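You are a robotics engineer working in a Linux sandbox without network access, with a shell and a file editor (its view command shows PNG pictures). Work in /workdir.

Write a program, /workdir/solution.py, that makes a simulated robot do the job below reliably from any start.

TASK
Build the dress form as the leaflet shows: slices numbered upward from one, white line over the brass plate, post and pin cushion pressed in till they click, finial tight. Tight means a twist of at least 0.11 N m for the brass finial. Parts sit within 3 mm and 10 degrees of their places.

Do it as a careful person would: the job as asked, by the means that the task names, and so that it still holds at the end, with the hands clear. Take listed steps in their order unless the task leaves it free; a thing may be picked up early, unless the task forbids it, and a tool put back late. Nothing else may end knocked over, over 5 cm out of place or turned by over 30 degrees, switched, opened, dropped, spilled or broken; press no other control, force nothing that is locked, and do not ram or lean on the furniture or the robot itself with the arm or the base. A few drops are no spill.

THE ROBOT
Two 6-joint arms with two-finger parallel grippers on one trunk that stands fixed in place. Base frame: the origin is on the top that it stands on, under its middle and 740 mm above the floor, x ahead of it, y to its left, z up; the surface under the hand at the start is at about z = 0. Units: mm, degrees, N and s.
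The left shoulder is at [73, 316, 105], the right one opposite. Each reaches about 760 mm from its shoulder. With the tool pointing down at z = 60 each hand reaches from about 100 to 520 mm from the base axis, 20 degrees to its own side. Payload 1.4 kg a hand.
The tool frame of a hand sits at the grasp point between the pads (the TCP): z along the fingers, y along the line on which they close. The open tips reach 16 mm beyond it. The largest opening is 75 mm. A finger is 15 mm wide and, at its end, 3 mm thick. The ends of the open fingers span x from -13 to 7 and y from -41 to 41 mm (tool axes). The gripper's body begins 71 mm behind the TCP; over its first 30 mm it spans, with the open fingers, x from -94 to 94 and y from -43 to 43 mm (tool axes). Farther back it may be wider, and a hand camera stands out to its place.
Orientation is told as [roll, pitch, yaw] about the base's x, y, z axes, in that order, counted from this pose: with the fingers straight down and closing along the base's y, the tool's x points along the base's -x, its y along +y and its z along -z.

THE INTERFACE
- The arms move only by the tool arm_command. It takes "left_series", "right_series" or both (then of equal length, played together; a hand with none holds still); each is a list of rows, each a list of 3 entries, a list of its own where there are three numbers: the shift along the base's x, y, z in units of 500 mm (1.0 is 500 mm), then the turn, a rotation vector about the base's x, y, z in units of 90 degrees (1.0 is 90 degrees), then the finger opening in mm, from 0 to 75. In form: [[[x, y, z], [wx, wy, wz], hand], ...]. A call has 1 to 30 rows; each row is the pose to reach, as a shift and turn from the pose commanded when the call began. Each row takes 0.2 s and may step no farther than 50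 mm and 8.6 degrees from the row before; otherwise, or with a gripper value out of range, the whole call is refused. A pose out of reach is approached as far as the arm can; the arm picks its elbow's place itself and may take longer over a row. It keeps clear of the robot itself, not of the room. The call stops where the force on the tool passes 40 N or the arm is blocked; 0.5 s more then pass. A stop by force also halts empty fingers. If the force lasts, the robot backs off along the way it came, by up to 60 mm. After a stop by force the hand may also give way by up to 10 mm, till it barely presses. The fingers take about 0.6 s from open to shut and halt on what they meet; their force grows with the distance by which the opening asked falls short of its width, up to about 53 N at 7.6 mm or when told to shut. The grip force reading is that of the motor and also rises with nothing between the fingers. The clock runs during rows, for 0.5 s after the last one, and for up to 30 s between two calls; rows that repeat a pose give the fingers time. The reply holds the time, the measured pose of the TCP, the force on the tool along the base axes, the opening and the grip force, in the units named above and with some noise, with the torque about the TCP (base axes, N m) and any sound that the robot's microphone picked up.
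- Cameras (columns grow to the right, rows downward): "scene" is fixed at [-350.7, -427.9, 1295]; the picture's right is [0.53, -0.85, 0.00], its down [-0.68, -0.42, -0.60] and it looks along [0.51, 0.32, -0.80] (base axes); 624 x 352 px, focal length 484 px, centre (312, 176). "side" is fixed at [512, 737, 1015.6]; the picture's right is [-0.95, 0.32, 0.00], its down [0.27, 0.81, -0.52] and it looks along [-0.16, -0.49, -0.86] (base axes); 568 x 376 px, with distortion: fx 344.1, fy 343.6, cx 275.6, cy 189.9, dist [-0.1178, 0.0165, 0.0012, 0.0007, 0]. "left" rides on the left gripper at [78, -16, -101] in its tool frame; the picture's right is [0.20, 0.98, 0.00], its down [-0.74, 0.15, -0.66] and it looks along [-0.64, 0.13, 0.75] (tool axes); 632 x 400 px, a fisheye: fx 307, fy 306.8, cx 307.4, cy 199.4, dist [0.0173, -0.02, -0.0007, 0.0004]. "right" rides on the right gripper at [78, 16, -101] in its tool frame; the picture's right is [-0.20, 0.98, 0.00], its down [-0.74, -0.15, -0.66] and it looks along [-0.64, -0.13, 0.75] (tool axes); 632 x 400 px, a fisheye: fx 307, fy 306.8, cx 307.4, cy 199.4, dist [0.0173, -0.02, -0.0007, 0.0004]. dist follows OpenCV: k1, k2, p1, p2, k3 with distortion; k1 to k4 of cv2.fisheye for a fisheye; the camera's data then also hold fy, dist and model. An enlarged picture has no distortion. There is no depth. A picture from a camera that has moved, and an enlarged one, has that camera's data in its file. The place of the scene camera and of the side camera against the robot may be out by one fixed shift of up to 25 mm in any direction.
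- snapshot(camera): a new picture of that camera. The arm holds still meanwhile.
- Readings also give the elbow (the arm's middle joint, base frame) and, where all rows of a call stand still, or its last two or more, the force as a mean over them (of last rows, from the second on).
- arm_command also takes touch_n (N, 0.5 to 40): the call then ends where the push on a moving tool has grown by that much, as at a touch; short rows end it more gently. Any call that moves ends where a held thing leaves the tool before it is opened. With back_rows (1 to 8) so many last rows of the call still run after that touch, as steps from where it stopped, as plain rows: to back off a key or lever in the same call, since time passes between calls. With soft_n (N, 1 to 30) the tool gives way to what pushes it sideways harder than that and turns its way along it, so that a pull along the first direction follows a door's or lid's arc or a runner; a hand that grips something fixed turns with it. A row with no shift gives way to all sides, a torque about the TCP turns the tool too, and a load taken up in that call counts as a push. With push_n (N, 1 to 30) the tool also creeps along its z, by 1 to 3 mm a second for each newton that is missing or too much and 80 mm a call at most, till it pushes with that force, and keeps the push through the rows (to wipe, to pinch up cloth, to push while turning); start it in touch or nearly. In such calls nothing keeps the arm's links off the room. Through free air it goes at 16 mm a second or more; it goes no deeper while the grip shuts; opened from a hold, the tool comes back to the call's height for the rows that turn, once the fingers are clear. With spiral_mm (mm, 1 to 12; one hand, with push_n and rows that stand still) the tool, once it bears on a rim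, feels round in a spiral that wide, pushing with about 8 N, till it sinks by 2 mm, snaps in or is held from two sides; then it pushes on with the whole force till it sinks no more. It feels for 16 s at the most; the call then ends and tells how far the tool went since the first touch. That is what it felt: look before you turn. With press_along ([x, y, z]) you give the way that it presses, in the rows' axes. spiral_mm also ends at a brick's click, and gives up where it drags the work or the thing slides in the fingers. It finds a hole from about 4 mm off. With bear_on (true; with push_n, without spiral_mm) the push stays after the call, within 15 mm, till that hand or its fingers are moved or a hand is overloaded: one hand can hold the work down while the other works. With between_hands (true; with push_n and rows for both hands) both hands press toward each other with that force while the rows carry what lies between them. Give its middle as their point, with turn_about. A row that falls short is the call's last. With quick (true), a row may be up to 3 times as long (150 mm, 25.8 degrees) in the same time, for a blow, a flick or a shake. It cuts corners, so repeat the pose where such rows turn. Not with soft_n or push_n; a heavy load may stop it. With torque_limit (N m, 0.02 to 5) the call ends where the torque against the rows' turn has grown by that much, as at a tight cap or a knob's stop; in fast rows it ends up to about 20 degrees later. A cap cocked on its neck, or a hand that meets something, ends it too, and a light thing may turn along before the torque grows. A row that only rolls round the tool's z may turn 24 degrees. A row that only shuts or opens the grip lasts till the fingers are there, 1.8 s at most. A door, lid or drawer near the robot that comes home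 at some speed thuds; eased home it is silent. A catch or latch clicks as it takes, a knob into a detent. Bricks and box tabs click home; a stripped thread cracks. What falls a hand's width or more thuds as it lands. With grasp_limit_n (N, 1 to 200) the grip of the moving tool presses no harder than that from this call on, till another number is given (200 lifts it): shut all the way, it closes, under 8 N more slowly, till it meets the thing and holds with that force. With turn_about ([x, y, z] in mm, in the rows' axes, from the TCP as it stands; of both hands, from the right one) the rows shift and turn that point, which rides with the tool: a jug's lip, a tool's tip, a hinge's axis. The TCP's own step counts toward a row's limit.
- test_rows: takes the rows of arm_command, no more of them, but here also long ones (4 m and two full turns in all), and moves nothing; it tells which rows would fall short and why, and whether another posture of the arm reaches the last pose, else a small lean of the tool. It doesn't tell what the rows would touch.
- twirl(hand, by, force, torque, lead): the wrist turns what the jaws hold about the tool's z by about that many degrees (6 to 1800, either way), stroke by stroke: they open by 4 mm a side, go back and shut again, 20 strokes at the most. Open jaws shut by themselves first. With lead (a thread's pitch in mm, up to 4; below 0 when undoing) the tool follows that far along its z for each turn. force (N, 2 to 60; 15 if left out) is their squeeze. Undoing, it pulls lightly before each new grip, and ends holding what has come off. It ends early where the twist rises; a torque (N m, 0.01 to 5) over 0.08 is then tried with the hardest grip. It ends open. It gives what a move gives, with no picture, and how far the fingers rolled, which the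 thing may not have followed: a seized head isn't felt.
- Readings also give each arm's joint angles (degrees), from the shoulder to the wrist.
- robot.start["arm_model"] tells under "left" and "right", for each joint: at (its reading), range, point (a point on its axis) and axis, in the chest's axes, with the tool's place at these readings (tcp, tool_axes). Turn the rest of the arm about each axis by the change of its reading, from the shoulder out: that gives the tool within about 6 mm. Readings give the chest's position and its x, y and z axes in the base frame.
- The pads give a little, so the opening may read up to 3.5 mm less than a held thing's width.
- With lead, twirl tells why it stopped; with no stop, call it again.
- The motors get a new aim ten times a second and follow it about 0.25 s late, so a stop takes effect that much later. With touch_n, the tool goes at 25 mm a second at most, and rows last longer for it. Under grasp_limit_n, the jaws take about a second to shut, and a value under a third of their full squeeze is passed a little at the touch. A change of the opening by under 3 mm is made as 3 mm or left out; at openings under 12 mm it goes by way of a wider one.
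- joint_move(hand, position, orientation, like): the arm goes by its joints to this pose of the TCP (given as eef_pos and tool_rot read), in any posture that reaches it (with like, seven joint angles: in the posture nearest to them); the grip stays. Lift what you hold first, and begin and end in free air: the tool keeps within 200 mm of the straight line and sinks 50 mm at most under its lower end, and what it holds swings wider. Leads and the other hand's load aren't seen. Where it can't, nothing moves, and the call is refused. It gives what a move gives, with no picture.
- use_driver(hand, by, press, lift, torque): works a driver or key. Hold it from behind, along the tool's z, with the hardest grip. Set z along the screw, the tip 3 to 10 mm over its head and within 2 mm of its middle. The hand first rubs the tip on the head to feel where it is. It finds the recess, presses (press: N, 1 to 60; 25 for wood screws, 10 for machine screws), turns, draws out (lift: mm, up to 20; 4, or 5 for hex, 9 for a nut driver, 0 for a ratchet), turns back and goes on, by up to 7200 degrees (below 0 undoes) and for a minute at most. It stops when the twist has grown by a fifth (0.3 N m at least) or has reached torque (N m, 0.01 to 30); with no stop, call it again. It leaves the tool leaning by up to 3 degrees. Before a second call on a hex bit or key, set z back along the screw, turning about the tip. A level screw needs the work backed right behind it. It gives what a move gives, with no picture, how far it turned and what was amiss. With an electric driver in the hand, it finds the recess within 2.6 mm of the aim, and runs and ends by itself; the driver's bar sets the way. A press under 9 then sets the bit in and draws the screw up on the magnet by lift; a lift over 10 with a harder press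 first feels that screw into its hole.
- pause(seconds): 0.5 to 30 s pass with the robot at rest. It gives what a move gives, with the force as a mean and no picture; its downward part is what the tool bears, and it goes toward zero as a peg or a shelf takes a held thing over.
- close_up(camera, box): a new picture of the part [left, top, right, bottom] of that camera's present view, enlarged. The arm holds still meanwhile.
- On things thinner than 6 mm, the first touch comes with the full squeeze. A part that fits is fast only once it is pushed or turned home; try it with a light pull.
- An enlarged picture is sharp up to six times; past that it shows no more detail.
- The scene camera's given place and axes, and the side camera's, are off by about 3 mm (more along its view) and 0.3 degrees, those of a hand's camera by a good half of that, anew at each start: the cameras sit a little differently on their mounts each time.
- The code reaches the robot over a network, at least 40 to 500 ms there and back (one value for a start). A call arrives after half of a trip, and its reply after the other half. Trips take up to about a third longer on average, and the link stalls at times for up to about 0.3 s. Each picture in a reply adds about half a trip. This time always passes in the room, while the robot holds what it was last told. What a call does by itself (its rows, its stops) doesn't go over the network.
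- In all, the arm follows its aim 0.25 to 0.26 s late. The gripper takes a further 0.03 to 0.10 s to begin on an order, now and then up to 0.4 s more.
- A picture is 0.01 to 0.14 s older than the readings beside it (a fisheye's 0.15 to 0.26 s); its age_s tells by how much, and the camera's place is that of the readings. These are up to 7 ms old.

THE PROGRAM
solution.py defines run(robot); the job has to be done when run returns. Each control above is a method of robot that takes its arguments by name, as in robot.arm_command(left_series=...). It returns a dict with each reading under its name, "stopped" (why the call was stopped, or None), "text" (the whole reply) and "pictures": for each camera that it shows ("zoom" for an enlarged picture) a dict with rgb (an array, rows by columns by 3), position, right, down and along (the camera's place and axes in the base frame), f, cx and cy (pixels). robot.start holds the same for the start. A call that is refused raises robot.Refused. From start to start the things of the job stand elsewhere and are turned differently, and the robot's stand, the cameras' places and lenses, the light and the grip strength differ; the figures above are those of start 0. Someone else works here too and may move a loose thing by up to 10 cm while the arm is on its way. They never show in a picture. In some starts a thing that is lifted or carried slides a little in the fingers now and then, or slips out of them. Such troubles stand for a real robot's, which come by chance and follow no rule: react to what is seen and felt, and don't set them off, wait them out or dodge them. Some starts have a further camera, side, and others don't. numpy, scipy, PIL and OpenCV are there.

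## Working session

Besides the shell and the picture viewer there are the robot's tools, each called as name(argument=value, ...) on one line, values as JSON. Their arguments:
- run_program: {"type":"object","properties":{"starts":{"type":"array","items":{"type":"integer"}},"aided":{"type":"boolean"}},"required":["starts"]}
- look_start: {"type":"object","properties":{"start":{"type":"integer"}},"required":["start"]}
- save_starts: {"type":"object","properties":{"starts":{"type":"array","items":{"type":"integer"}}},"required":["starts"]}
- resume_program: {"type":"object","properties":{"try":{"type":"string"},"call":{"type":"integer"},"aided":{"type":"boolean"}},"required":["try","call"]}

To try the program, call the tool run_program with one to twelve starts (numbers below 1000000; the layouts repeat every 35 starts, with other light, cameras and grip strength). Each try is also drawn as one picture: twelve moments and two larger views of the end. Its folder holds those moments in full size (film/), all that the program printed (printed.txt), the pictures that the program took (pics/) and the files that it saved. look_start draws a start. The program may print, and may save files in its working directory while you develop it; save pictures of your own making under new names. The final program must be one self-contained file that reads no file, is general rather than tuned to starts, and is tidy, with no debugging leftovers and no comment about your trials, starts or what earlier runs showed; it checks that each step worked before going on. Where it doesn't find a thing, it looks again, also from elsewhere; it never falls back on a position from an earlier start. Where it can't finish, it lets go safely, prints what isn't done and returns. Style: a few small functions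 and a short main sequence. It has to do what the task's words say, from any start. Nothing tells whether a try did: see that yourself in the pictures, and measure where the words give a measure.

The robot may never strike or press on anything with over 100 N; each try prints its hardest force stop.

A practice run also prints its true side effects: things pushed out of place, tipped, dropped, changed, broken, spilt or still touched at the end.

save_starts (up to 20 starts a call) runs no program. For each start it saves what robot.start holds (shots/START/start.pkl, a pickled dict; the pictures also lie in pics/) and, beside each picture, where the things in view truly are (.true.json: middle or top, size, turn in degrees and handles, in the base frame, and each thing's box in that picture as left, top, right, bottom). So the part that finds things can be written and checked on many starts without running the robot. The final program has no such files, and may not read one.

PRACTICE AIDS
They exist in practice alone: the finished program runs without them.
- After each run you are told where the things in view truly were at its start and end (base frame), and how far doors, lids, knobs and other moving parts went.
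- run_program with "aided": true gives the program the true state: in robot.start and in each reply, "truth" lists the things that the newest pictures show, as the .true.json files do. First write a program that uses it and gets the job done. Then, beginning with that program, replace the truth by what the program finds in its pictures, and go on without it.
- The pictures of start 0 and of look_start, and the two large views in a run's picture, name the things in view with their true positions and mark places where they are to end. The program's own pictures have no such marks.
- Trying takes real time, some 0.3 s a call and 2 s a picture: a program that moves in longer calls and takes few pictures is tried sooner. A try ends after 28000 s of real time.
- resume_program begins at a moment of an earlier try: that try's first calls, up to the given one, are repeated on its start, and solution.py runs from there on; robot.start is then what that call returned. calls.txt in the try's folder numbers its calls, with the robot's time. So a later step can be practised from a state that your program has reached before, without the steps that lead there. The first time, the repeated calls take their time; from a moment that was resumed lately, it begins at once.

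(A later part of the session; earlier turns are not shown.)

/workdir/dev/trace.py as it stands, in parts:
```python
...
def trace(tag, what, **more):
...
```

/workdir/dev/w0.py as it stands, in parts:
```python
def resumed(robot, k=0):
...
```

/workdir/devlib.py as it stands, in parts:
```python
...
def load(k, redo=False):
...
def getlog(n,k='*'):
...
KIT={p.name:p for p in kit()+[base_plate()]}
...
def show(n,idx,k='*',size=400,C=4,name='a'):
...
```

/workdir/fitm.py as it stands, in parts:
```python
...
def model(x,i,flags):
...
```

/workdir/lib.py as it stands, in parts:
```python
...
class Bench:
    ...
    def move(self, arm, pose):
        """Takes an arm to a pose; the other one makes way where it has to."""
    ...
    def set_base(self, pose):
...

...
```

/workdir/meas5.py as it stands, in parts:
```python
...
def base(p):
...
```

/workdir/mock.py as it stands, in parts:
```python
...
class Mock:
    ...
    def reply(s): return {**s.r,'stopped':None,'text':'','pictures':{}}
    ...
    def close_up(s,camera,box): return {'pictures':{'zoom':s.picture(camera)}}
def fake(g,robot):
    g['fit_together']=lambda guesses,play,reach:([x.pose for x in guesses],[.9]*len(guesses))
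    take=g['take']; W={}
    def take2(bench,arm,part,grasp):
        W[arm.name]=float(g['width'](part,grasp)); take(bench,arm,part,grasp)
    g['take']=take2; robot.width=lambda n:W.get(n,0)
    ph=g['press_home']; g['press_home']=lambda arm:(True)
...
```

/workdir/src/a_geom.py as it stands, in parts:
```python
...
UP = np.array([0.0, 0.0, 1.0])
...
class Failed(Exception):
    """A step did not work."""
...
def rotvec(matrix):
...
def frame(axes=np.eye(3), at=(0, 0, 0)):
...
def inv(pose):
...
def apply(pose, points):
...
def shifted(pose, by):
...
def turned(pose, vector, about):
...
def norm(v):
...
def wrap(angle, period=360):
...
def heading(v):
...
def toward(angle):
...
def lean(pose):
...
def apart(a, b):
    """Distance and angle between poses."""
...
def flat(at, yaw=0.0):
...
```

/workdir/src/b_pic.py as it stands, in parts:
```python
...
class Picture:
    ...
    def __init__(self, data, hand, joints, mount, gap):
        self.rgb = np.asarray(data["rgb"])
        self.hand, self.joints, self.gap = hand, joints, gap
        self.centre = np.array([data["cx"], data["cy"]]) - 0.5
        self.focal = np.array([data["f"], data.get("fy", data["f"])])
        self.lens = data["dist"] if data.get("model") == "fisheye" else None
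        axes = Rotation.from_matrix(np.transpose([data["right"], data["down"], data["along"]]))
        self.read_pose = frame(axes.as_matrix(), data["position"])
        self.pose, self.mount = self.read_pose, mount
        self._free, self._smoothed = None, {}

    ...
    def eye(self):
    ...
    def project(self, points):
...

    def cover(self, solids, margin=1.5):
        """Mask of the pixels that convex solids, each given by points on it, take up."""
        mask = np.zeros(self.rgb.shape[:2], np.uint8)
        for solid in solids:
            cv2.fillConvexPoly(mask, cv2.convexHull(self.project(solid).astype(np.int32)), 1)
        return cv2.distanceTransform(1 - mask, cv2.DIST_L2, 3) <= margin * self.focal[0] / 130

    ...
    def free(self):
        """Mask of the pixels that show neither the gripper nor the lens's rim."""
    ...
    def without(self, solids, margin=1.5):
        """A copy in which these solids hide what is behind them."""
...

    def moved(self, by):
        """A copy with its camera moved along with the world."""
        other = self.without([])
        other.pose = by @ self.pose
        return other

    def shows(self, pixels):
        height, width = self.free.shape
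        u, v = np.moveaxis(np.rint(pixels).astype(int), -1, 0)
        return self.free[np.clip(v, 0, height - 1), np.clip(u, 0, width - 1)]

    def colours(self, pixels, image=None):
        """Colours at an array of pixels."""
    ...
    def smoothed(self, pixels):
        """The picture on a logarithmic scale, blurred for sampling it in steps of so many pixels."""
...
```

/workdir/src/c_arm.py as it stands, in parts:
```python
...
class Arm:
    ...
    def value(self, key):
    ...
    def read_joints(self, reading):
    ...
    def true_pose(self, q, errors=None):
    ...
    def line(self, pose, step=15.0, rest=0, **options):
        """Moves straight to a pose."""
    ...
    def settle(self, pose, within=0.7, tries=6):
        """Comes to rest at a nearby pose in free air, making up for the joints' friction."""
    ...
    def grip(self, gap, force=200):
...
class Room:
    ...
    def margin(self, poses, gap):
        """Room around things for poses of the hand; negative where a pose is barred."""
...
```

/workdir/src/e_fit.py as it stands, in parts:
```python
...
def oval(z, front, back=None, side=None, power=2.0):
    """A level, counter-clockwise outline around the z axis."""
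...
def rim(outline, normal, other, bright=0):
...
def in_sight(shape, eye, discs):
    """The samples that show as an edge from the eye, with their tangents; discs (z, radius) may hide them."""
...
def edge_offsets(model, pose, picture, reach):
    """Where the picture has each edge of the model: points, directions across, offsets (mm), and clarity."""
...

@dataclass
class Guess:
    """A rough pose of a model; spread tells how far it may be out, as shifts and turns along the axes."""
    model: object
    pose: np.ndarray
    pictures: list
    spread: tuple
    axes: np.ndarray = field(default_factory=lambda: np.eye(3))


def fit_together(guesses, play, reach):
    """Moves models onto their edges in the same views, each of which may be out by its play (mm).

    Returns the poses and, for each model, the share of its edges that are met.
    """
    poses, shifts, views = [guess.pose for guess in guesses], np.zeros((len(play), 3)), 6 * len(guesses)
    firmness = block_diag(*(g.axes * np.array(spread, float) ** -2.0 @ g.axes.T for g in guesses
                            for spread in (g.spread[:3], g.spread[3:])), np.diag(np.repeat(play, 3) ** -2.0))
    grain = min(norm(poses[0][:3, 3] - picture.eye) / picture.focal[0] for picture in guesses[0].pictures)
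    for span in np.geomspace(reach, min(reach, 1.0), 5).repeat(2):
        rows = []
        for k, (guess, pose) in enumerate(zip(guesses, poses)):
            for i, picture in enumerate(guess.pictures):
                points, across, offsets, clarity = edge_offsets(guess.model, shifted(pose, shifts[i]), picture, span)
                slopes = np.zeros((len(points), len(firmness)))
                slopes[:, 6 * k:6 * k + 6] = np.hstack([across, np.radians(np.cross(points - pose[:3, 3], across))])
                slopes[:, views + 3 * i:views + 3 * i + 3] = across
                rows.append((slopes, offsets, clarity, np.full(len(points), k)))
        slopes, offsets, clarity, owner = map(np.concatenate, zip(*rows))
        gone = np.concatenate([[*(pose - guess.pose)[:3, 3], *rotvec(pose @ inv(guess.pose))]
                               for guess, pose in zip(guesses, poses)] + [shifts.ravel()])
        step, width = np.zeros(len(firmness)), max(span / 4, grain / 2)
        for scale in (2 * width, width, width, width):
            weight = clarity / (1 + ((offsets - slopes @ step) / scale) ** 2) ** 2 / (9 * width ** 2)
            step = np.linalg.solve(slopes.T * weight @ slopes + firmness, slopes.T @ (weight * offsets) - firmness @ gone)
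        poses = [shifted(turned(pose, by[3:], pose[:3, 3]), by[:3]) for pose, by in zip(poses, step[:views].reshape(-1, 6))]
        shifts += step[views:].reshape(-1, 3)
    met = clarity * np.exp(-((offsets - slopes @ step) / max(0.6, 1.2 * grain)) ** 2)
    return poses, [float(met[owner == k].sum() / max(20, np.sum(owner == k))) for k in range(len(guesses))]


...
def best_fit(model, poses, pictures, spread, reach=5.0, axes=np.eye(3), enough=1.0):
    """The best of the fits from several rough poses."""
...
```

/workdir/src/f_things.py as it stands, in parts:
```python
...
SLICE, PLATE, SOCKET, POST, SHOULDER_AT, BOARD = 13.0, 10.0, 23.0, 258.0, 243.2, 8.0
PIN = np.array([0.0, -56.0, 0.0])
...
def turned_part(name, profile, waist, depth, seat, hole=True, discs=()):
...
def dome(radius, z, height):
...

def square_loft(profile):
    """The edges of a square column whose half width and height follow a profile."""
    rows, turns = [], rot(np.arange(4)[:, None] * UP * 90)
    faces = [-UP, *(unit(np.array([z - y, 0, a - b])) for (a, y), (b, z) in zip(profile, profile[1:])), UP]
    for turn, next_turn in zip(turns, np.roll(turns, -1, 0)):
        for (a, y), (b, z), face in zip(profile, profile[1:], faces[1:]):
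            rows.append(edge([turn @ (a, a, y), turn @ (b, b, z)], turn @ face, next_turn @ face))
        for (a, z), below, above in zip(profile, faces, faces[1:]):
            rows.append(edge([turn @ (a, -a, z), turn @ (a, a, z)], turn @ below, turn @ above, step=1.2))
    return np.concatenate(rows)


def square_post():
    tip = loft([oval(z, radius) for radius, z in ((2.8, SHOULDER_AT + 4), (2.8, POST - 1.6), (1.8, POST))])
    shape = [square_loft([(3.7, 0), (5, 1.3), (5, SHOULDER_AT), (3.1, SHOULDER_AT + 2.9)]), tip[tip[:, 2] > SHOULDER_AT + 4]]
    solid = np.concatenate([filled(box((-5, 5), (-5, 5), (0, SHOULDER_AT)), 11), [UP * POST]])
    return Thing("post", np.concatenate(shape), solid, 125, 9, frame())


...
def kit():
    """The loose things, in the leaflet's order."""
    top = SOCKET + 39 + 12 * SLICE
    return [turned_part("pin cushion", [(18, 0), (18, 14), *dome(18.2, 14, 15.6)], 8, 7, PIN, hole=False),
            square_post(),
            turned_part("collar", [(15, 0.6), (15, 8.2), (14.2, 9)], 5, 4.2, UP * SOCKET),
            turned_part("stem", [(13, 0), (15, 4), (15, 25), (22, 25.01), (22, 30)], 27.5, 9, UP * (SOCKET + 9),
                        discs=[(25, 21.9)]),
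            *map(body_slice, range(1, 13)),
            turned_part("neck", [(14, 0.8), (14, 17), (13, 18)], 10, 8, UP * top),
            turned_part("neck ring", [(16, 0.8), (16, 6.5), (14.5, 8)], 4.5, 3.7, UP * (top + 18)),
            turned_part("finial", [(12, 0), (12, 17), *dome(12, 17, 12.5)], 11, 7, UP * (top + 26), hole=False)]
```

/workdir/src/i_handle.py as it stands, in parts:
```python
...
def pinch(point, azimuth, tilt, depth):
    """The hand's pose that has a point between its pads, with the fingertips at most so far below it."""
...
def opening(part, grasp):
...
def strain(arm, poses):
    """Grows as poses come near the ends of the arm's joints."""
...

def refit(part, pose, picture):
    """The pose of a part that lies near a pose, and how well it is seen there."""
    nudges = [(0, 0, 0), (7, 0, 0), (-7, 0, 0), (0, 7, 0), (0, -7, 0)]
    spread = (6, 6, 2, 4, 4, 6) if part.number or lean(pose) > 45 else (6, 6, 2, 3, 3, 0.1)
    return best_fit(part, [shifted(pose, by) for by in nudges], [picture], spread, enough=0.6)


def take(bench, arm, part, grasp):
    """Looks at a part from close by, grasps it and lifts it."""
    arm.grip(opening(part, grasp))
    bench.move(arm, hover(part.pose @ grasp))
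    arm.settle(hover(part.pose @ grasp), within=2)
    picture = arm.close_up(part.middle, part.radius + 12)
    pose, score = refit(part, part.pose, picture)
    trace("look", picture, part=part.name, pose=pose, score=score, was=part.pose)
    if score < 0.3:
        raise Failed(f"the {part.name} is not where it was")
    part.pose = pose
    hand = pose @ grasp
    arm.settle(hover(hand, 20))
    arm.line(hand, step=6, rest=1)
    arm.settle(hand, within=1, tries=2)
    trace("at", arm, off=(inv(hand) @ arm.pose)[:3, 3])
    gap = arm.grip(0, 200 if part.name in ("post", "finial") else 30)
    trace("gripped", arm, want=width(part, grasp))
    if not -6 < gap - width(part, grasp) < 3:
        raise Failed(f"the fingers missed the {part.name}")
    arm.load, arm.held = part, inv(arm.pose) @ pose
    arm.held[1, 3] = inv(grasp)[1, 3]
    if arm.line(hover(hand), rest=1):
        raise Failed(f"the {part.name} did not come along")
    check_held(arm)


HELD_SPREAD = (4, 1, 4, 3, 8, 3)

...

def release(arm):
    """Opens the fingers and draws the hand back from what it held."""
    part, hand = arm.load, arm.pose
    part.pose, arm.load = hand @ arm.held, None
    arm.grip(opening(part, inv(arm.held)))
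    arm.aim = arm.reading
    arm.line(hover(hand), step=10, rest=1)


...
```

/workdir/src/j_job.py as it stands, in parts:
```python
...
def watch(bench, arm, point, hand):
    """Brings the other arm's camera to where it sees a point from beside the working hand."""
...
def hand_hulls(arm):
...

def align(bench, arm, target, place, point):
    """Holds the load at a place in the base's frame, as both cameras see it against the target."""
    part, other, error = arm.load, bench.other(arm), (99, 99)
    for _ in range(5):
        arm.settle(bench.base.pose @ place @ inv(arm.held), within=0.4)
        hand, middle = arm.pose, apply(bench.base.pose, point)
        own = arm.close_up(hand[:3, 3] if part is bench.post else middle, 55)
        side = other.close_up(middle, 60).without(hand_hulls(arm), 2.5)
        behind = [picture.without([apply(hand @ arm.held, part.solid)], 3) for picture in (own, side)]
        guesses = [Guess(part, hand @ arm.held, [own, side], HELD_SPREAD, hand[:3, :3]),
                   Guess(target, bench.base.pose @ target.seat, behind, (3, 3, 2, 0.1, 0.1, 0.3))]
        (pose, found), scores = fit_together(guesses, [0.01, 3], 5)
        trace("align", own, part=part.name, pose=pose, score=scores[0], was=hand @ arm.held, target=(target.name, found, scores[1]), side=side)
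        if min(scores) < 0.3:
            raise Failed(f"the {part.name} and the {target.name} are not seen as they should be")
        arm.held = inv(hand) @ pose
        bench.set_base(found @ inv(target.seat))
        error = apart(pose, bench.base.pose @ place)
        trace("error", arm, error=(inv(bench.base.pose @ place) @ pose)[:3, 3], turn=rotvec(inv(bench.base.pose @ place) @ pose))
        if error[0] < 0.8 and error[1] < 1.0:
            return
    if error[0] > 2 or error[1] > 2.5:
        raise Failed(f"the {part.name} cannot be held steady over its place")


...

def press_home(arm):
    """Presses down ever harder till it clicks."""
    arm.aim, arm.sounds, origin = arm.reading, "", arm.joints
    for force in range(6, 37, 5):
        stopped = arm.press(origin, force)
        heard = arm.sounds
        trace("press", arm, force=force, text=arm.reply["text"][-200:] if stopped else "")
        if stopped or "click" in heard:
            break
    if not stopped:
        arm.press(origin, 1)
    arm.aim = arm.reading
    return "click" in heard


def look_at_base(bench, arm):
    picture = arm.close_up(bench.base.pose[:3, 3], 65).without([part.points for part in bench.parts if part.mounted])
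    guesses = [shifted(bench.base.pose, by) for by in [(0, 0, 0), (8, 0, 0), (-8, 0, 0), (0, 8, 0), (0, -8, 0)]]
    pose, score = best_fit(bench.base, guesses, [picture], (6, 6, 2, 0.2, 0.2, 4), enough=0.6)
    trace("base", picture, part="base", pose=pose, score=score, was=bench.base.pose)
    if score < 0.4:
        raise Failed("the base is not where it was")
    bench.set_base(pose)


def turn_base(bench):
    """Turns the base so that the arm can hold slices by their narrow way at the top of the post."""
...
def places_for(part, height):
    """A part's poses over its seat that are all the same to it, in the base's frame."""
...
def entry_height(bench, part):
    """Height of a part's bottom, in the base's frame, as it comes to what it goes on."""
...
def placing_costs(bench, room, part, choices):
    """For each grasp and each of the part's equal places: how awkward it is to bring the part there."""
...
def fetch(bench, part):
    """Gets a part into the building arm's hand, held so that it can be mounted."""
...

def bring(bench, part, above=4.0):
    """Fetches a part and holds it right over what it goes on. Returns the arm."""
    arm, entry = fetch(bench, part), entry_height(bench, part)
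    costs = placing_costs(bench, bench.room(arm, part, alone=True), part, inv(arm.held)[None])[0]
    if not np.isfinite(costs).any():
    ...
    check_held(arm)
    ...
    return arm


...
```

View /workdir/v/a.png

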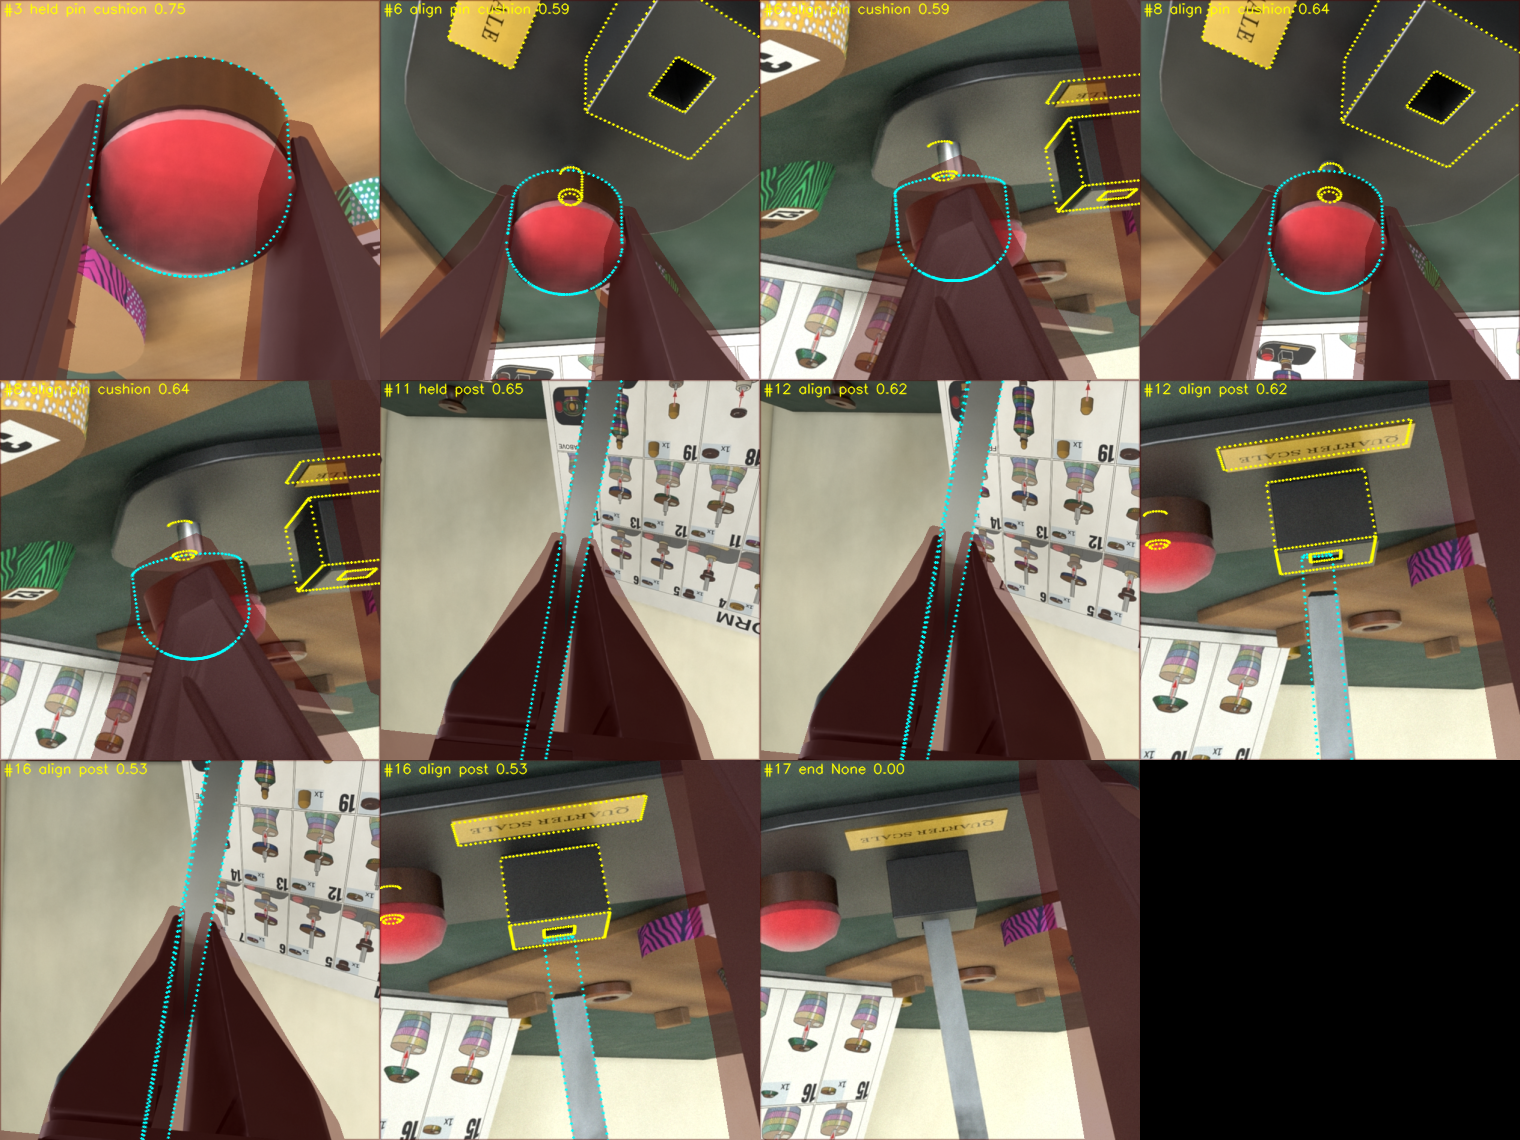

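```bash
cd /workdir && export OMP_NUM_THREADS=1 OPENBLAS_NUM_THREADS=1
python3 - <<'E'
p='src/e_fit.py'; s=open(p).read()
i=s.index('@dataclass\nclass Guess')
s=s[:i]+'''@dataclass
class Guess:
    """A rough pose of a model. spread tells how far it may be out: shifts along and turns about the pivot's axes."""
    model: object
    pose: np.ndarray
    pictures: list
    spread: tuple
    pivot: np.ndarray = None

    def __post_init__(self):
        self.pivot = frame(at=self.pose[:3, 3]) if self.pivot is None else self.pivot

    def centre(self, pose):
        return (pose @ inv(self.pose) @ self.pivot)[:3, 3]

    def gone(self, pose):
        return np.concatenate([self.centre(pose) - self.pivot[:3, 3], rotvec(pose @ inv(self.pose))])

    @property
    def firmness(self):
        axes = block_diag(self.pivot[:3, :3], self.pivot[:3, :3])
        return axes * np.array(self.spread, float) ** -2.0 @ axes.T


def fit_together(guesses, starts, play, reach):
    """Moves models onto their edges in the same views, each of which may be out by its play (mm).

    Returns the poses and, for each model, the share of its edges that are met.
    """
    poses, shifts, views = list(starts), np.zeros((len(play), 3)), 6 * len(guesses)
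    firmness = block_diag(*(guess.firmness for guess in guesses), np.diag(np.repeat(play, 3) ** -2.0))
    grain = min(norm(guesses[0].pivot[:3, 3] - picture.eye) / picture.focal[0] for picture in guesses[0].pictures)
    for span in np.geomspace(reach, min(reach, 1.0), 4).repeat(2):
        rows, centres = [], [guess.centre(pose) for guess, pose in zip(guesses, poses)]
        for k, (guess, pose) in enumerate(zip(guesses, poses)):
            for i, picture in enumerate(guess.pictures):
                points, across, offsets, clarity = edge_offsets(guess.model, shifted(pose, shifts[i]), picture, span)
                slopes = np.zeros((len(points), len(firmness)))
                slopes[:, 6 * k:6 * k + 6] = np.hstack([across, np.radians(np.cross(points - centres[k], across))])
                slopes[:, views + 3 * i:views + 3 * i + 3] = across
                rows.append((slopes, offsets, clarity, np.full(len(points), k)))
        slopes, offsets, clarity, owner = map(np.concatenate, zip(*rows))
        gone = np.concatenate([guess.gone(pose) for guess, pose in zip(guesses, poses)] + [shifts.ravel()])
        step, width = np.zeros(len(firmness)), max(span / 4, grain / 2)
        for scale in (2 * width, width, width, width):
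            weight = clarity / (1 + ((offsets - slopes @ step) / scale) ** 2) ** 2 / (9 * width ** 2)
            step = np.linalg.solve(slopes.T * weight @ slopes + firmness, slopes.T @ (weight * offsets) - firmness @ gone)
        poses = [shifted(turned(pose, by[3:], centre), by[:3]) for pose, centre, by in zip(poses, centres, step[:views].reshape(-1, 6))]
        shifts += step[views:].reshape(-1, 3)
    met = clarity * np.exp(-((offsets - slopes @ step) / max(0.6, 1.2 * grain)) ** 2)
    return poses, [float(met[owner == k].sum() / max(20, np.sum(owner == k))) for k in range(len(guesses))]


def likely_shifts(guess, count):
    """The shifts within a guess's spread that lay most of the model's edges on edges of the pictures."""
    step = max(1.0, max(guess.spread[:3]) / 6)
    grid = np.stack(np.meshgrid(*(np.arange(-int(2.2 * s / step), int(2.2 * s / step) + 1) * step for s in guess.spread[:3]),
                                indexing="ij"), -1)
    moves, total, seen = grid.reshape(-1, 3) @ guess.pivot[:3, :3].T, 0.0, 0.0
    for picture in guess.pictures:
        points, across, ahead, _ = in_sight(guess.model.shape, apply(inv(guess.pose), picture.eye), guess.model.discs)
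        at, beside = (picture.project(apply(guess.pose, p)) for p in (points, points + ahead))
        keep = np.flatnonzero(picture.shows(at))
        keep = keep[::len(keep) // 150 + 1]
        if len(keep) > 8:
            points, angle = apply(guess.pose, points[keep]), np.radians(2 * heading(beside - at)[keep])
            slopes = picture.project(points + np.eye(3)[:, None]) - at[keep]
            lines = picture.colours(at[keep] + np.tensordot(moves, slopes, 1), picture.lines(step * np.median(norm(slopes).max(0))))
            total, seen = total + lines[..., 0] @ np.cos(angle) + lines[..., 1] @ np.sin(angle), seen + len(keep)
    merit = np.reshape(total / max(seen, 1) - 0.01 * norm(grid / guess.spread[:3]).ravel() ** 2, grid.shape[:3])
    peaks = np.flatnonzero(merit == ndimage.maximum_filter(merit, 5))
    return moves[peaks[np.argsort(-merit.ravel()[peaks])[:count]]]


def locate(*guesses, enough=0.6, reach=2.5):
    """The best pose of a model near any of some guesses, and the share of its edges that are met there."""
    best, score, merit = guesses[0].pose, 0.0, -1.0
    for guess in guesses:
        play = [0.7 if len(guess.pictures) > 1 else 0.01] * len(guess.pictures)
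        for by in likely_shifts(guess, 2):
            (pose,), (met,) = fit_together([guess], [shifted(guess.pose, by)], play, reach)
            doubt = 0.005 * guess.gone(pose) @ guess.firmness @ guess.gone(pose) + 0.03 * (guess is not guesses[0])
            if met - doubt > merit:
                best, score, merit = pose, met, met - doubt
        if score > enough:
            break
    return best, score
'''
open(p,'w').write(s)

p='src/b_pic.py'; s=open(p).read()
s=s.replace("self._free, self._smoothed = None, {}","self._free, self._smoothed = None, {}")
s+='''
    def lines(self, pixels):
        """Edges, widened to about so many pixels, as the cosine and sine of twice their direction."""
        level = int(np.clip(round(np.log2(pixels)), 0, 4))
        if -level - 1 not in self._smoothed:
            image = self.smoothed(2 ** level / 2)
            across, down = (cv2.Sobel(image, cv2.CV_32F, *order, scale=max(1, 2 ** level / 2) / 4) for order in ((1, 0), (0, 1)))
            power = (across ** 2 + down ** 2).sum(2)
            field = np.dstack([(down ** 2 - across ** 2).sum(2), -2 * (across * down).sum(2)])
            field /= (0.5 * power + cv2.GaussianBlur(power, None, 1.5 * 2 ** level) + 0.06 ** 2)[..., None]
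            self._smoothed[-level - 1] = cv2.GaussianBlur(field, None, 0.6 * 2 ** level)
        return self._smoothed[-level - 1] * self.free[..., None]
'''
s=s.replace('''    def cover(self, solids, margin=1.5):
        """Mask of the pixels that convex solids, each given by points on it, take up."""''','''    def cover(self, solids, margin=1.5):
        """Mask of the pixels within a margin (mm) of convex solids, each given by points on it."""''')
s=s.replace("<= margin * self.focal[0] / 130","<= margin * self.focal[0] / distance")
s=s.replace('''        mask = np.zeros(self.rgb.shape[:2], np.uint8)
        for solid in solids:''','''        mask = np.zeros(self.rgb.shape[:2], np.uint8)
        distance = max([norm(solid - self.eye).mean() for solid in solids[:1]] + [100])
        for solid in solids:''')
i=s.index('    def moved'); j=s.index('    def shows')
s=s[:i]+s[j:]
open(p,'w').write(s)

p='src/f_things.py'; s=open(p).read()
s=s.replace('''def square_loft(profile):''','''def square_loft(profile, long_step=2.0):''')
s=s.replace("turn @ face, next_turn @ face))","turn @ face, next_turn @ face, step=long_step))")
s=s.replace("turn @ below, turn @ above, step=1.2))","turn @ below, turn @ above, step=1.0))")
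s=s.replace("(3.1, SHOULDER_AT + 2.9)]),","(3.1, SHOULDER_AT + 2.9)], 3.0),")
s=s.replace('''    return [turned_part("pin cushion", [(18, 0), (18, 14), *dome(18.2, 14, 15.6)], 8, 7, PIN, hole=False),''','''    cushion = turned_part("pin cushion", [(18, 0), (18, 14), *dome(18.2, 14, 15.6)], 8, 7, PIN, hole=False)
    cushion.shape = np.concatenate([cushion.shape, rim(oval(14, 18.1), oval(0, 1), oval(0, 1))])
    return [cushion,''')
open(p,'w').write(s)

p='src/i_handle.py'; s=open(p).read()
i=s.index('def refit'); j=s.index('def take')
s=s[:i]+'''def refit(part, pose, picture):
    """The pose of a part that lies near a pose, and how well it is seen there."""
    if part.name == "post":
        return locate(Guess(part, pose, [picture], (4, 2, 2, 1, 1, 0.5), pose @ frame(at=UP * part.waist)))
    spread = (5, 5, 1.5, 2, 2, 5) if part.number or lean(pose) > 45 else (5, 5, 1.5, 2, 2, 0.1)
    return locate(Guess(part, pose, [picture], spread))


'''+s[j:]
i=s.index('HELD_SPREAD ='); j=s.index('def release')
s=s[:i]+'''def held_guess(arm, pictures, pitch=0.0):
    """Where the load is if it has turned by a pitch between the pads."""
    pads = arm.pose @ frame(at=UP * 10)
    spread = (2.5, 0.7, 2.5, 1.5, 3, 1.5) if arm.load.name != "post" else (2, 0.5, 2, 0.7, 2, 0.7)
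    return Guess(arm.load, arm.pose @ turned(arm.held, [0, pitch, 0], UP * 10), pictures, spread, pads)


def check_held(arm):
    """Measures how the hand holds its load."""
    part, hand = arm.load, arm.pose
    picture = arm.close_up(hand[:3, 3], min(part.radius + 8, 60))
    pose, score = locate(*(held_guess(arm, [picture], pitch) for pitch in (0, 8, -8, 16, -16)))
    trace("held", picture, part=part.name, pose=pose, score=score, was=hand @ arm.held)
    if score < 0.3:
        raise Failed(f"the {part.name} is not in the fingers as it should be")
    arm.held = inv(hand) @ pose


'''+s[j:]
s=s.replace('200 if part.name in ("post", "finial") else 30','200 if part.name in ("pin cushion", "post", "finial") else 30')
open(p,'w').write(s)

p='src/j_job.py'; s=open(p).read()
i=s.index('def align'); j=s.index('def press_home')
s=s[:i]+'''def align(bench, arm, target, place, watched):
    """Holds the load at a place in the base's frame, as the cameras see it against the target."""
    part, other, error = arm.load, bench.other(arm), (99, 99)
    for _ in range(5):
        arm.settle(bench.base.pose @ place @ inv(arm.held), within=0.4)
        hand, middle = arm.pose, (bench.base.pose @ place)[:3, 3]
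        pictures = [arm.close_up(hand[:3, 3] if part is bench.post else middle - 10 * UP, 50)]
        if watched:
            pictures.append(other.close_up(middle - 10 * UP, 55).without(hand_hulls(arm), 2))
        behind = [picture.without([apply(hand @ arm.held, part.solid)], 2) for picture in pictures]
        aim = Guess(target, bench.base.pose @ target.seat, behind, (3, 3, 1.5, 0.1, 0.1, 0.3), frame(at=middle))
        starts = [locate(held_guess(arm, pictures))[0], locate(aim)[0]]
        (pose, found), scores = fit_together([held_guess(arm, pictures), aim], starts, [0.01, 3][:len(pictures)], 3.5)
        trace("align", pictures[0], part=part.name, pose=pose, score=scores[0], was=hand @ arm.held, target=(target.name, found, scores[1]), **({"side": pictures[1]} if watched else {}))
        if min(scores) < 0.3:
            raise Failed(f"the {part.name} and the {target.name} are not seen as they should be")
        arm.held = inv(hand) @ pose
        bench.set_base(flat((found @ inv(target.seat))[:3, 3], heading(found[:3, 0])))
        error = apart(pose, bench.base.pose @ place)
        trace("error", arm, error=(inv(bench.base.pose @ place) @ pose)[:3, 3], turn=rotvec(inv(bench.base.pose @ place) @ pose))
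        if error[0] < 1.2 and error[1] < 1.5:
            return
    if error[0] > 2 or error[1] > 2.5:
        raise Failed(f"the {part.name} cannot be held steady over its place")


def sink(arm, start, depth, step=3.0, steer=False, most=4.0):
    """Lowers the hand straight down from a pose till it is so deep or bears on something. Returns how deep it got."""
    idle = arm.value("wrist_force")[2]
    for _ in range(int(depth / step) + 6):
        done = start[2, 3] - arm.pose[2, 3]
        if done > depth - 0.7 or arm.value("wrist_force")[2] - idle > most:
            break
        here = arm.pose if steer else arm.true_pose(arm.read_joints(arm.aim))
        goal = shifted(start, -UP * min(depth, done + step))
        arm.aim = arm.reading if steer else shifted(arm.aim, UP * (arm.pose - here)[2, 3])
        stopped = arm.line(goal, step=5)
        trace("sink", arm, goal=(start - goal)[2, 3], off=(arm.pose - goal)[:3, 3], turn=rotvec(arm.pose @ inv(goal)))
        if stopped:
            break
    return start[2, 3] - arm.pose[2, 3]


'''.replace('''        here = arm.pose if steer else arm.true_pose(arm.read_joints(arm.aim))
''','''        here = arm.true_pose(arm.read_joints(arm.aim))
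''')+s[j:]
s=s.replace('''text=arm.reply["text"][-200:] if stopped else "")''','''text=" / ".join(l for l in arm.reply["text"].splitlines() if not l.startswith(("left_", "right_", "chest", "t:"))))''')
s=s.replace('''    guesses = [shifted(bench.base.pose, by) for by in [(0, 0, 0), (8, 0, 0), (-8, 0, 0), (0, 8, 0), (0, -8, 0)]]
    pose, score = best_fit(bench.base, guesses, [picture], (6, 6, 2, 0.2, 0.2, 4), enough=0.6)
''','''    pose, score = locate(Guess(bench.base, bench.base.pose, [picture], (6, 6, 1.5, 0.2, 0.2, 3)))
''')
i=s.index('def bring')
s=s[:i]+'''def bring(bench, part, above=5.0):
    """Fetches a part and holds it right over what it goes on. Returns the arm and its pose as the part enters."""
    arm, entry = fetch(bench, part), entry_height(bench, part)
    costs = placing_costs(bench, bench.room(arm, part, alone=True), part, inv(arm.held)[None])[0]
    if not np.isfinite(costs).any():
        raise Failed(f"the {part.name} sits badly in the fingers")
    place = places_for(part, entry + above)[costs.argmin()]
    hand, watched = bench.base.pose @ place @ inv(arm.held), bool(part.number) or part in (bench.post, bench.finial)
    if watched:
        watch(bench, arm, apply(bench.base.pose, place[:3, 3]), hand)
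    bench.move(arm, shifted(hand, UP * 14))
    check_held(arm)
    align(bench, arm, bench.post if entry == POST else bench.base, place, watched)
    return arm, shifted(bench.base.pose @ place @ inv(arm.held), -UP * above)


def mount_cushion(bench):
    arm, entry = bring(bench, bench.cushion)
    sink(arm, entry, 0, steer=True)
    sink(arm, entry, 11.5)
    clicked = press_home(arm)
    release(arm)
    bench.cushion.mounted = True
    look_at_base(bench, arm)


def mount_post(bench):
    post = bench.post
    arm, entry = bring(bench, post, 9)
    sink(arm, entry, 0, steer=True)
    sink(arm, entry, SOCKET)
    release(arm)
    post.pose = bench.base.pose @ frame(at=UP * 4)
    radial = heading(post.pose[:3, 3] - arm.foot)
    choices = np.array([pinch(UP * (POST - below), azimuth, tilt, 9) for azimuth in range(0, 360, 90) for tilt in (10, 15, 20, 25) for below in (55, 65)])
    hands = post.pose @ choices
    cost = strain(arm, hands) + strain(arm, backed(hands, 30)) + np.abs(choices[:, 2, 2] + 1) * 10 + np.abs(wrap(heading(-hands[:, :3, 0]) - radial)) / 30
    hand = hands[cost.argmin()]
    trace("top", arm, hand=hand[:3, 3], cost=cost.min(), tilt=lean(hand @ np.diag([1, -1, -1, 1])))
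    arm.grip(40)
    before = shifted(hand, -55 * toward(heading(-hand[:3, 0])) - 20 * UP)
    bench.move(arm, before)
    arm.settle(before)
    picture = arm.close_up(apply(post.pose, UP * 230), 45)
    pose, score = locate(Guess(post, post.pose, [picture], (4, 4, 5, 0.3, 0.3, 0.5), post.pose @ frame(at=UP * 230)))
    trace("top", picture, part="post", pose=pose, score=score, was=post.pose)
    hand = pose @ choices[cost.argmin()]
    arm.line(hand, step=6, rest=1)
    arm.settle(hand)
    arm.grip(0)
    press_home(arm)
    arm.grip(40)
    arm.line(before, rest=1)
    picture = arm.close_up(apply(post.pose, UP * 230), 45)
    pose, score = locate(Guess(post, post.pose, [picture], (4, 4, 5, 0.3, 0.3, 0.5), post.pose @ frame(at=UP * 230)))
    trace("top", picture, part="post", pose=pose, score=score, was=bench.base.pose)
    post.mounted = True
    bench.set_base(bench.base.pose)


def backed(hand, by):
    return shifted(hand, -by * hand[..., :3, 2])


def mount_on_post(bench, part):
    arm, entry = bring(bench, part)
    room = bench.room(arm, *(other for other in bench.parts if other is not bench.post))
    depths = np.arange(POST - part.seat[2, 3] - 1, 0, -3.0)[::-1]
    clear = room.margin(shifted(entry, -UP * depths[:, None]), opening(part, inv(arm.held))) >= 4
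    depth = depths[np.logical_and.accumulate(clear)].max()
    sink(arm, entry, min(depth, 10), step=4, steer=True)
    got = sink(arm, entry, min(depth, 30))
    if got > 26:
        sink(arm, entry, depth, step=12)
    release(arm)
    part.mounted = True
    bench.set_base(bench.base.pose)
    picture = arm.close_up(part.middle, 60)
    pose, score = locate(Guess(part, part.pose, [picture.without([bench.post.points[bench.post.points[:, 2] > part.middle[2]]])], (1.5, 1.5, 3, 1, 1, 2)))
    trace("seat", picture, part=part.name, pose=pose, score=score, was=part.pose)
'''
open(p,'w').write(s)
p='mock.py'; s=open(p).read()
s=s.replace("g['fit_together']=lambda guesses,play,reach:([x.pose for x in guesses],[.9]*len(guesses))","g['fit_together']=lambda guesses,starts,play,reach:([x.pose for x in guesses],[.9]*len(guesses))\n    g['likely_shifts']=lambda guess,count:np.zeros((1,3))")
open(p,'w').write(s)
E
cat > dev/e2.py <<'E'
def run(robot):
    bench = resumed(robot)
    turn_base(bench)
    mount_cushion(bench)
    mount_post(bench)
    for part in bench.parts[2:6]:
        mount_on_post(bench, part)
E
python3 build.py dev/trace.py dev/w0.py dev/e2.py && python3 - <<'E'
from devlib import *
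import time
L=getlog(13)
for i,(t,p,m) in enumerate(L):
    if t in('look','base'):
        part=KIT[m['part']]; t0=time.time()
        for by in ((0,0,0),(6,-6,0),(-8,3,1)):
            T,s=refit(part,shifted(m['was'],by),p); print(i,t,m['part'],T[:3,3],round(s,2),round(time.time()-t0,2))
E
time python3 mock.py; grep -v "^sink" /tmp/mock/trace.txt | cut -c1-170 | tail -42
```

```text
1499 lines
0 base base [330.58 129.51   9.38] 0.77 0.14
0 base base [330.59 129.51   9.3 ] 0.77 0.2
0 base base [330.53 129.47   9.71] 0.75 0.25
1 base base [331.64 133.29   9.62] 0.71 0.11
1 base base [331.64 133.29   9.63] 0.71 0.18
1 base base [331.63 133.27   9.73] 0.69 0.25
2 look pin cushion [252.69 385.59   7.88] 0.74 0.1
2 look pin cushion [252.77 385.49   7.72] 0.75 0.16
2 look pin cushion [252.47 385.75   8.3 ] 0.74 0.21
9 look post [510.85 508.19  25.04] 0.55 0.07
9 look post [510.7  502.55  25.11] 0.58 0.15
9 look post [510.85 510.74  25.92] 0.63 0.18
top left t=0.0 [300.  156.9 189.7] F[ 0.1 -1.   0. ] gap 22.00008617607935 hand=[328.5 133.  215.5] cost=1.5 tilt=25.0 
#11 top post score 0.90 at [331.5 130.5  14. ] lean 0 moved [0. 0. 0.] [0. 0. 0.]
#12 top post score 0.90 at [331.5 130.5  14. ] lean 0 moved [0. 0. 4.] [0. 0. 0.]
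fetch left t=0.0 [286.3 168.4 195.5] F[ 0.1 -1.   0. ] gap 40.0 part=collar cost=[1.  0.1] tilt=45.0 
#13 look collar score 0.90 at [585. 378.   0.] lean 0 moved [0. 0. 0.] [0. 0. 0.]
at left t=0.0 [581.8 383.5  17.1] F[ 0.1 -1.   0. ] gap 42.0 off=[-0.  0. -0.] 
gripped left t=0.0 [581.8 383.5  17.1] F[ 0.1 -1.   0. ] gap 30.0 want=30.0 
#14 held collar score 0.90 at [573.5 397.9  55.4] lean 0 moved [0. 0. 0.] [-0.  0. -0.]
#15 held collar score 0.90 at [331.5 130.5 287. ] lean 0 moved [0. 0. 0.] [ 0. -0.  0.]
#16 align collar score 0.90 at [331.5 130.5 273. ] lean 0 moved [0. 0. 0.] [0. 0. 0.] | post [331.5 130.5  10. ] 0.90
error left t=0.0 [325.7 133.2 290.1] F[ 0.1 -1.   0. ] gap 30.0 error=[-0.  0.  0.] turn=[-0. -0. -0.] 
#17 seat collar score 0.90 at [331.5 130.5  33. ] lean 0 moved [0. 0. 0.] [0. 0. 0.]
restage right t=0.0 [244.4   3.3  65.1] F[-0.1 -0.2 -0.3] gap 75.0 part=stem to=[232.  60.   0.] cost=4.3 
#18 look stem score 0.90 at [ 596. -310.    0.] lean 0 moved [0. 0. 0.] [0. 0. 0.]
at right t=0.0 [ 593.  -309.2   37.9] F[-0.1 -0.2 -0.3] gap 56.00000000000001 off=[-0.  0. -0.] 
gripped right t=0.0 [ 593.  -309.2   37.9] F[-0.1 -0.2 -0.3] gap 44.00000000000001 want=44.0 
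#19 held stem score 0.90 at [ 585.9 -307.3   59.1] lean 0 moved [0. 0. 0.] [ 0. -0.  0.]
#20 held stem score 0.90 at [222.5  64.3  59.1] lean 0 moved [0. 0. 0.] [-0. -0. -0.]
put right t=0.0 [229.2  61.3  36.5] F[-0.1 -0.2 -0.3] gap 44.00000000000001 off=[0.5 0.  1.4] 
#21 look stem score 0.90 at [232.  60.   0.] lean 0 moved [0. 0. 0.] [ 0.  0. -0.]
fetch left t=0.0 [163.9 360.  170. ] F[ 0.1 -1.   0. ] gap 42.00005839835638 part=stem cost=[0.7 0.3] tilt=40.0 
#22 look stem score 0.90 at [232.  60.   0.] lean 0 moved [0. 0. 0.] [ 0.  0. -0.]
at left t=0.0 [228.2  65.3  35.3] F[ 0.1 -1.   0. ] gap 56.0 off=[-0.  0. -0.] 
gripped left t=0.0 [228.2  65.3  35.3] F[ 0.1 -1.   0. ] gap 44.0 want=44.0 
#23 held stem score 0.90 at [220.   76.7  56.4] lean 0 moved [0. 0. 0.] [-0. -0.  0.]
#24 held stem score 0.90 at [331.5 130.5 287. ] lean 0 moved [0. 0. 0.] [0. 0. 0.]
#25 align stem score 0.90 at [331.5 130.5 273. ] lean 0 moved [0. 0. 0.] [0. 0. 0.] | post [331.5 130.5  10. ] 0.90
error left t=0.0 [325.6 133.2 308.3] F[ 0.1 -1.   0. ] gap 44.0 error=[-0.  0.  0.] turn=[-0. -0. -0.] 
#26 seat stem score 0.90 at [331.5 130.5  42. ] lean 0 moved [0. 0. 0.] [0. 0. 0.]
restage left t=0.0 [307.  141.9 236.6] F[ 0.1 -1.   0. ] gap 56.000000234683476 part=slice 1 to=[152. -68.   0.] cost=3.3 
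#27 look slice 1 score 0.90 at [245. -78.   8.] lean 0 moved [0. 0. 0.] [0. 0. 0.]
at left t=0.0 [244.  -76.   26.1] F[ 0.1 -1.   0. ] gap 66.0 off=[-0.  0. -0.] 
gripped left t=0.0 [244.  -76.   26.1] F[ 0.1 -1.   0. ] gap 54.0 want=54.0 
#28 held slice 1 score 0.90 at [249.7 -71.7  67.5] lean 0 moved [0. 0. 0.] [0. 0. 0.]
#29 held slice 1 score 0.90 at [145.5 -72.4  59.5] lean 0 moved [0. 0. 0.] [ 0. -0. -0.]
put left t=0.0 [152.3 -70.2  16.6] F[ 0.1 -1.   0. ] gap 54.0 off=[ 0.4 -0.   1.4] 
#30 look slice 1 score 0.90 at [152. -68.   0.] lean 0 moved [0. 0. 0.] [0. 0. 0.]
fetch left t=0.0 [145.8 -74.6  76.1] F[ 0.1 -1.   0. ] gap 65.99999999819877 part=slice 1 cost=[0.5 0.1] tilt=40.0 
#31 look slice 1 score 0.90 at [152. -68.   0.] lean 0 moved [0. 0. 0.] [0. 0. 0.]
at left t=0.0 [156.1 -67.6  17.6] F[ 0.1 -1.   0. ] gap 66.0 off=[-0.  0. -0.] 
gripped left t=0.0 [156.1 -67.6  17.6] F[ 0.1 -1.   0. ] gap 54.0 want=54.0 
#32 held slice 1 score 0.90 at [169.  -56.5  56.4] lean 0 moved [0. 0. 0.] [ 0. -0.  0.]solution.py:460: RuntimeWarning: invalid value encountered in cast
  index = np.rint((np.asarray(points)[..., :2] - cls.CORNER) / cls.CELL).astype(int)
Traceback (most recent call last):
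  File "/workdir/mock.py", line 47, in <module>
    g['run'](r); print('calls',r.calls)
    ~~~~~~~~^^^
  File "solution.py", line 1560, in run
    mount_on_post(bench, part)
    ~~~~~~~~~~~~~^^^^^^^^^^^^^
  File "solution.py", line 1485, in mount_on_post
    arm, entry = bring(bench, part)
                 ~~~~~^^^^^^^^^^^^^
  File "solution.py", line 1429, in bring
    watch(bench, arm, apply(bench.base.pose, place[:3, 3]), hand)
    ~~~~~^^^^^^^^^^^^^^^^^^^^^^^^^^^^^^^^^^^^^^^^^^^^^^^^^^^^^^^^
  File "solution.py", line 1274, in watch
    bench.move(other, poses[cost.argmin()])
    ~~~~~~~~~~^^^^^^^^^^^^^^^^^^^^^^^^^^^^^
  File "solution.py", line 1051, in move
    travel(self.room(arm), pose)
    ~~~~~~^^^^^^^^^^^^^^^^^^^^^^
  File "solution.py", line 567, in travel
    raise Failed(f"no room for the {arm.name} arm")
lib.Failed: no room for the right arm

real	0m36.686s
user	0m35.921s
sys	0m0.503s
```

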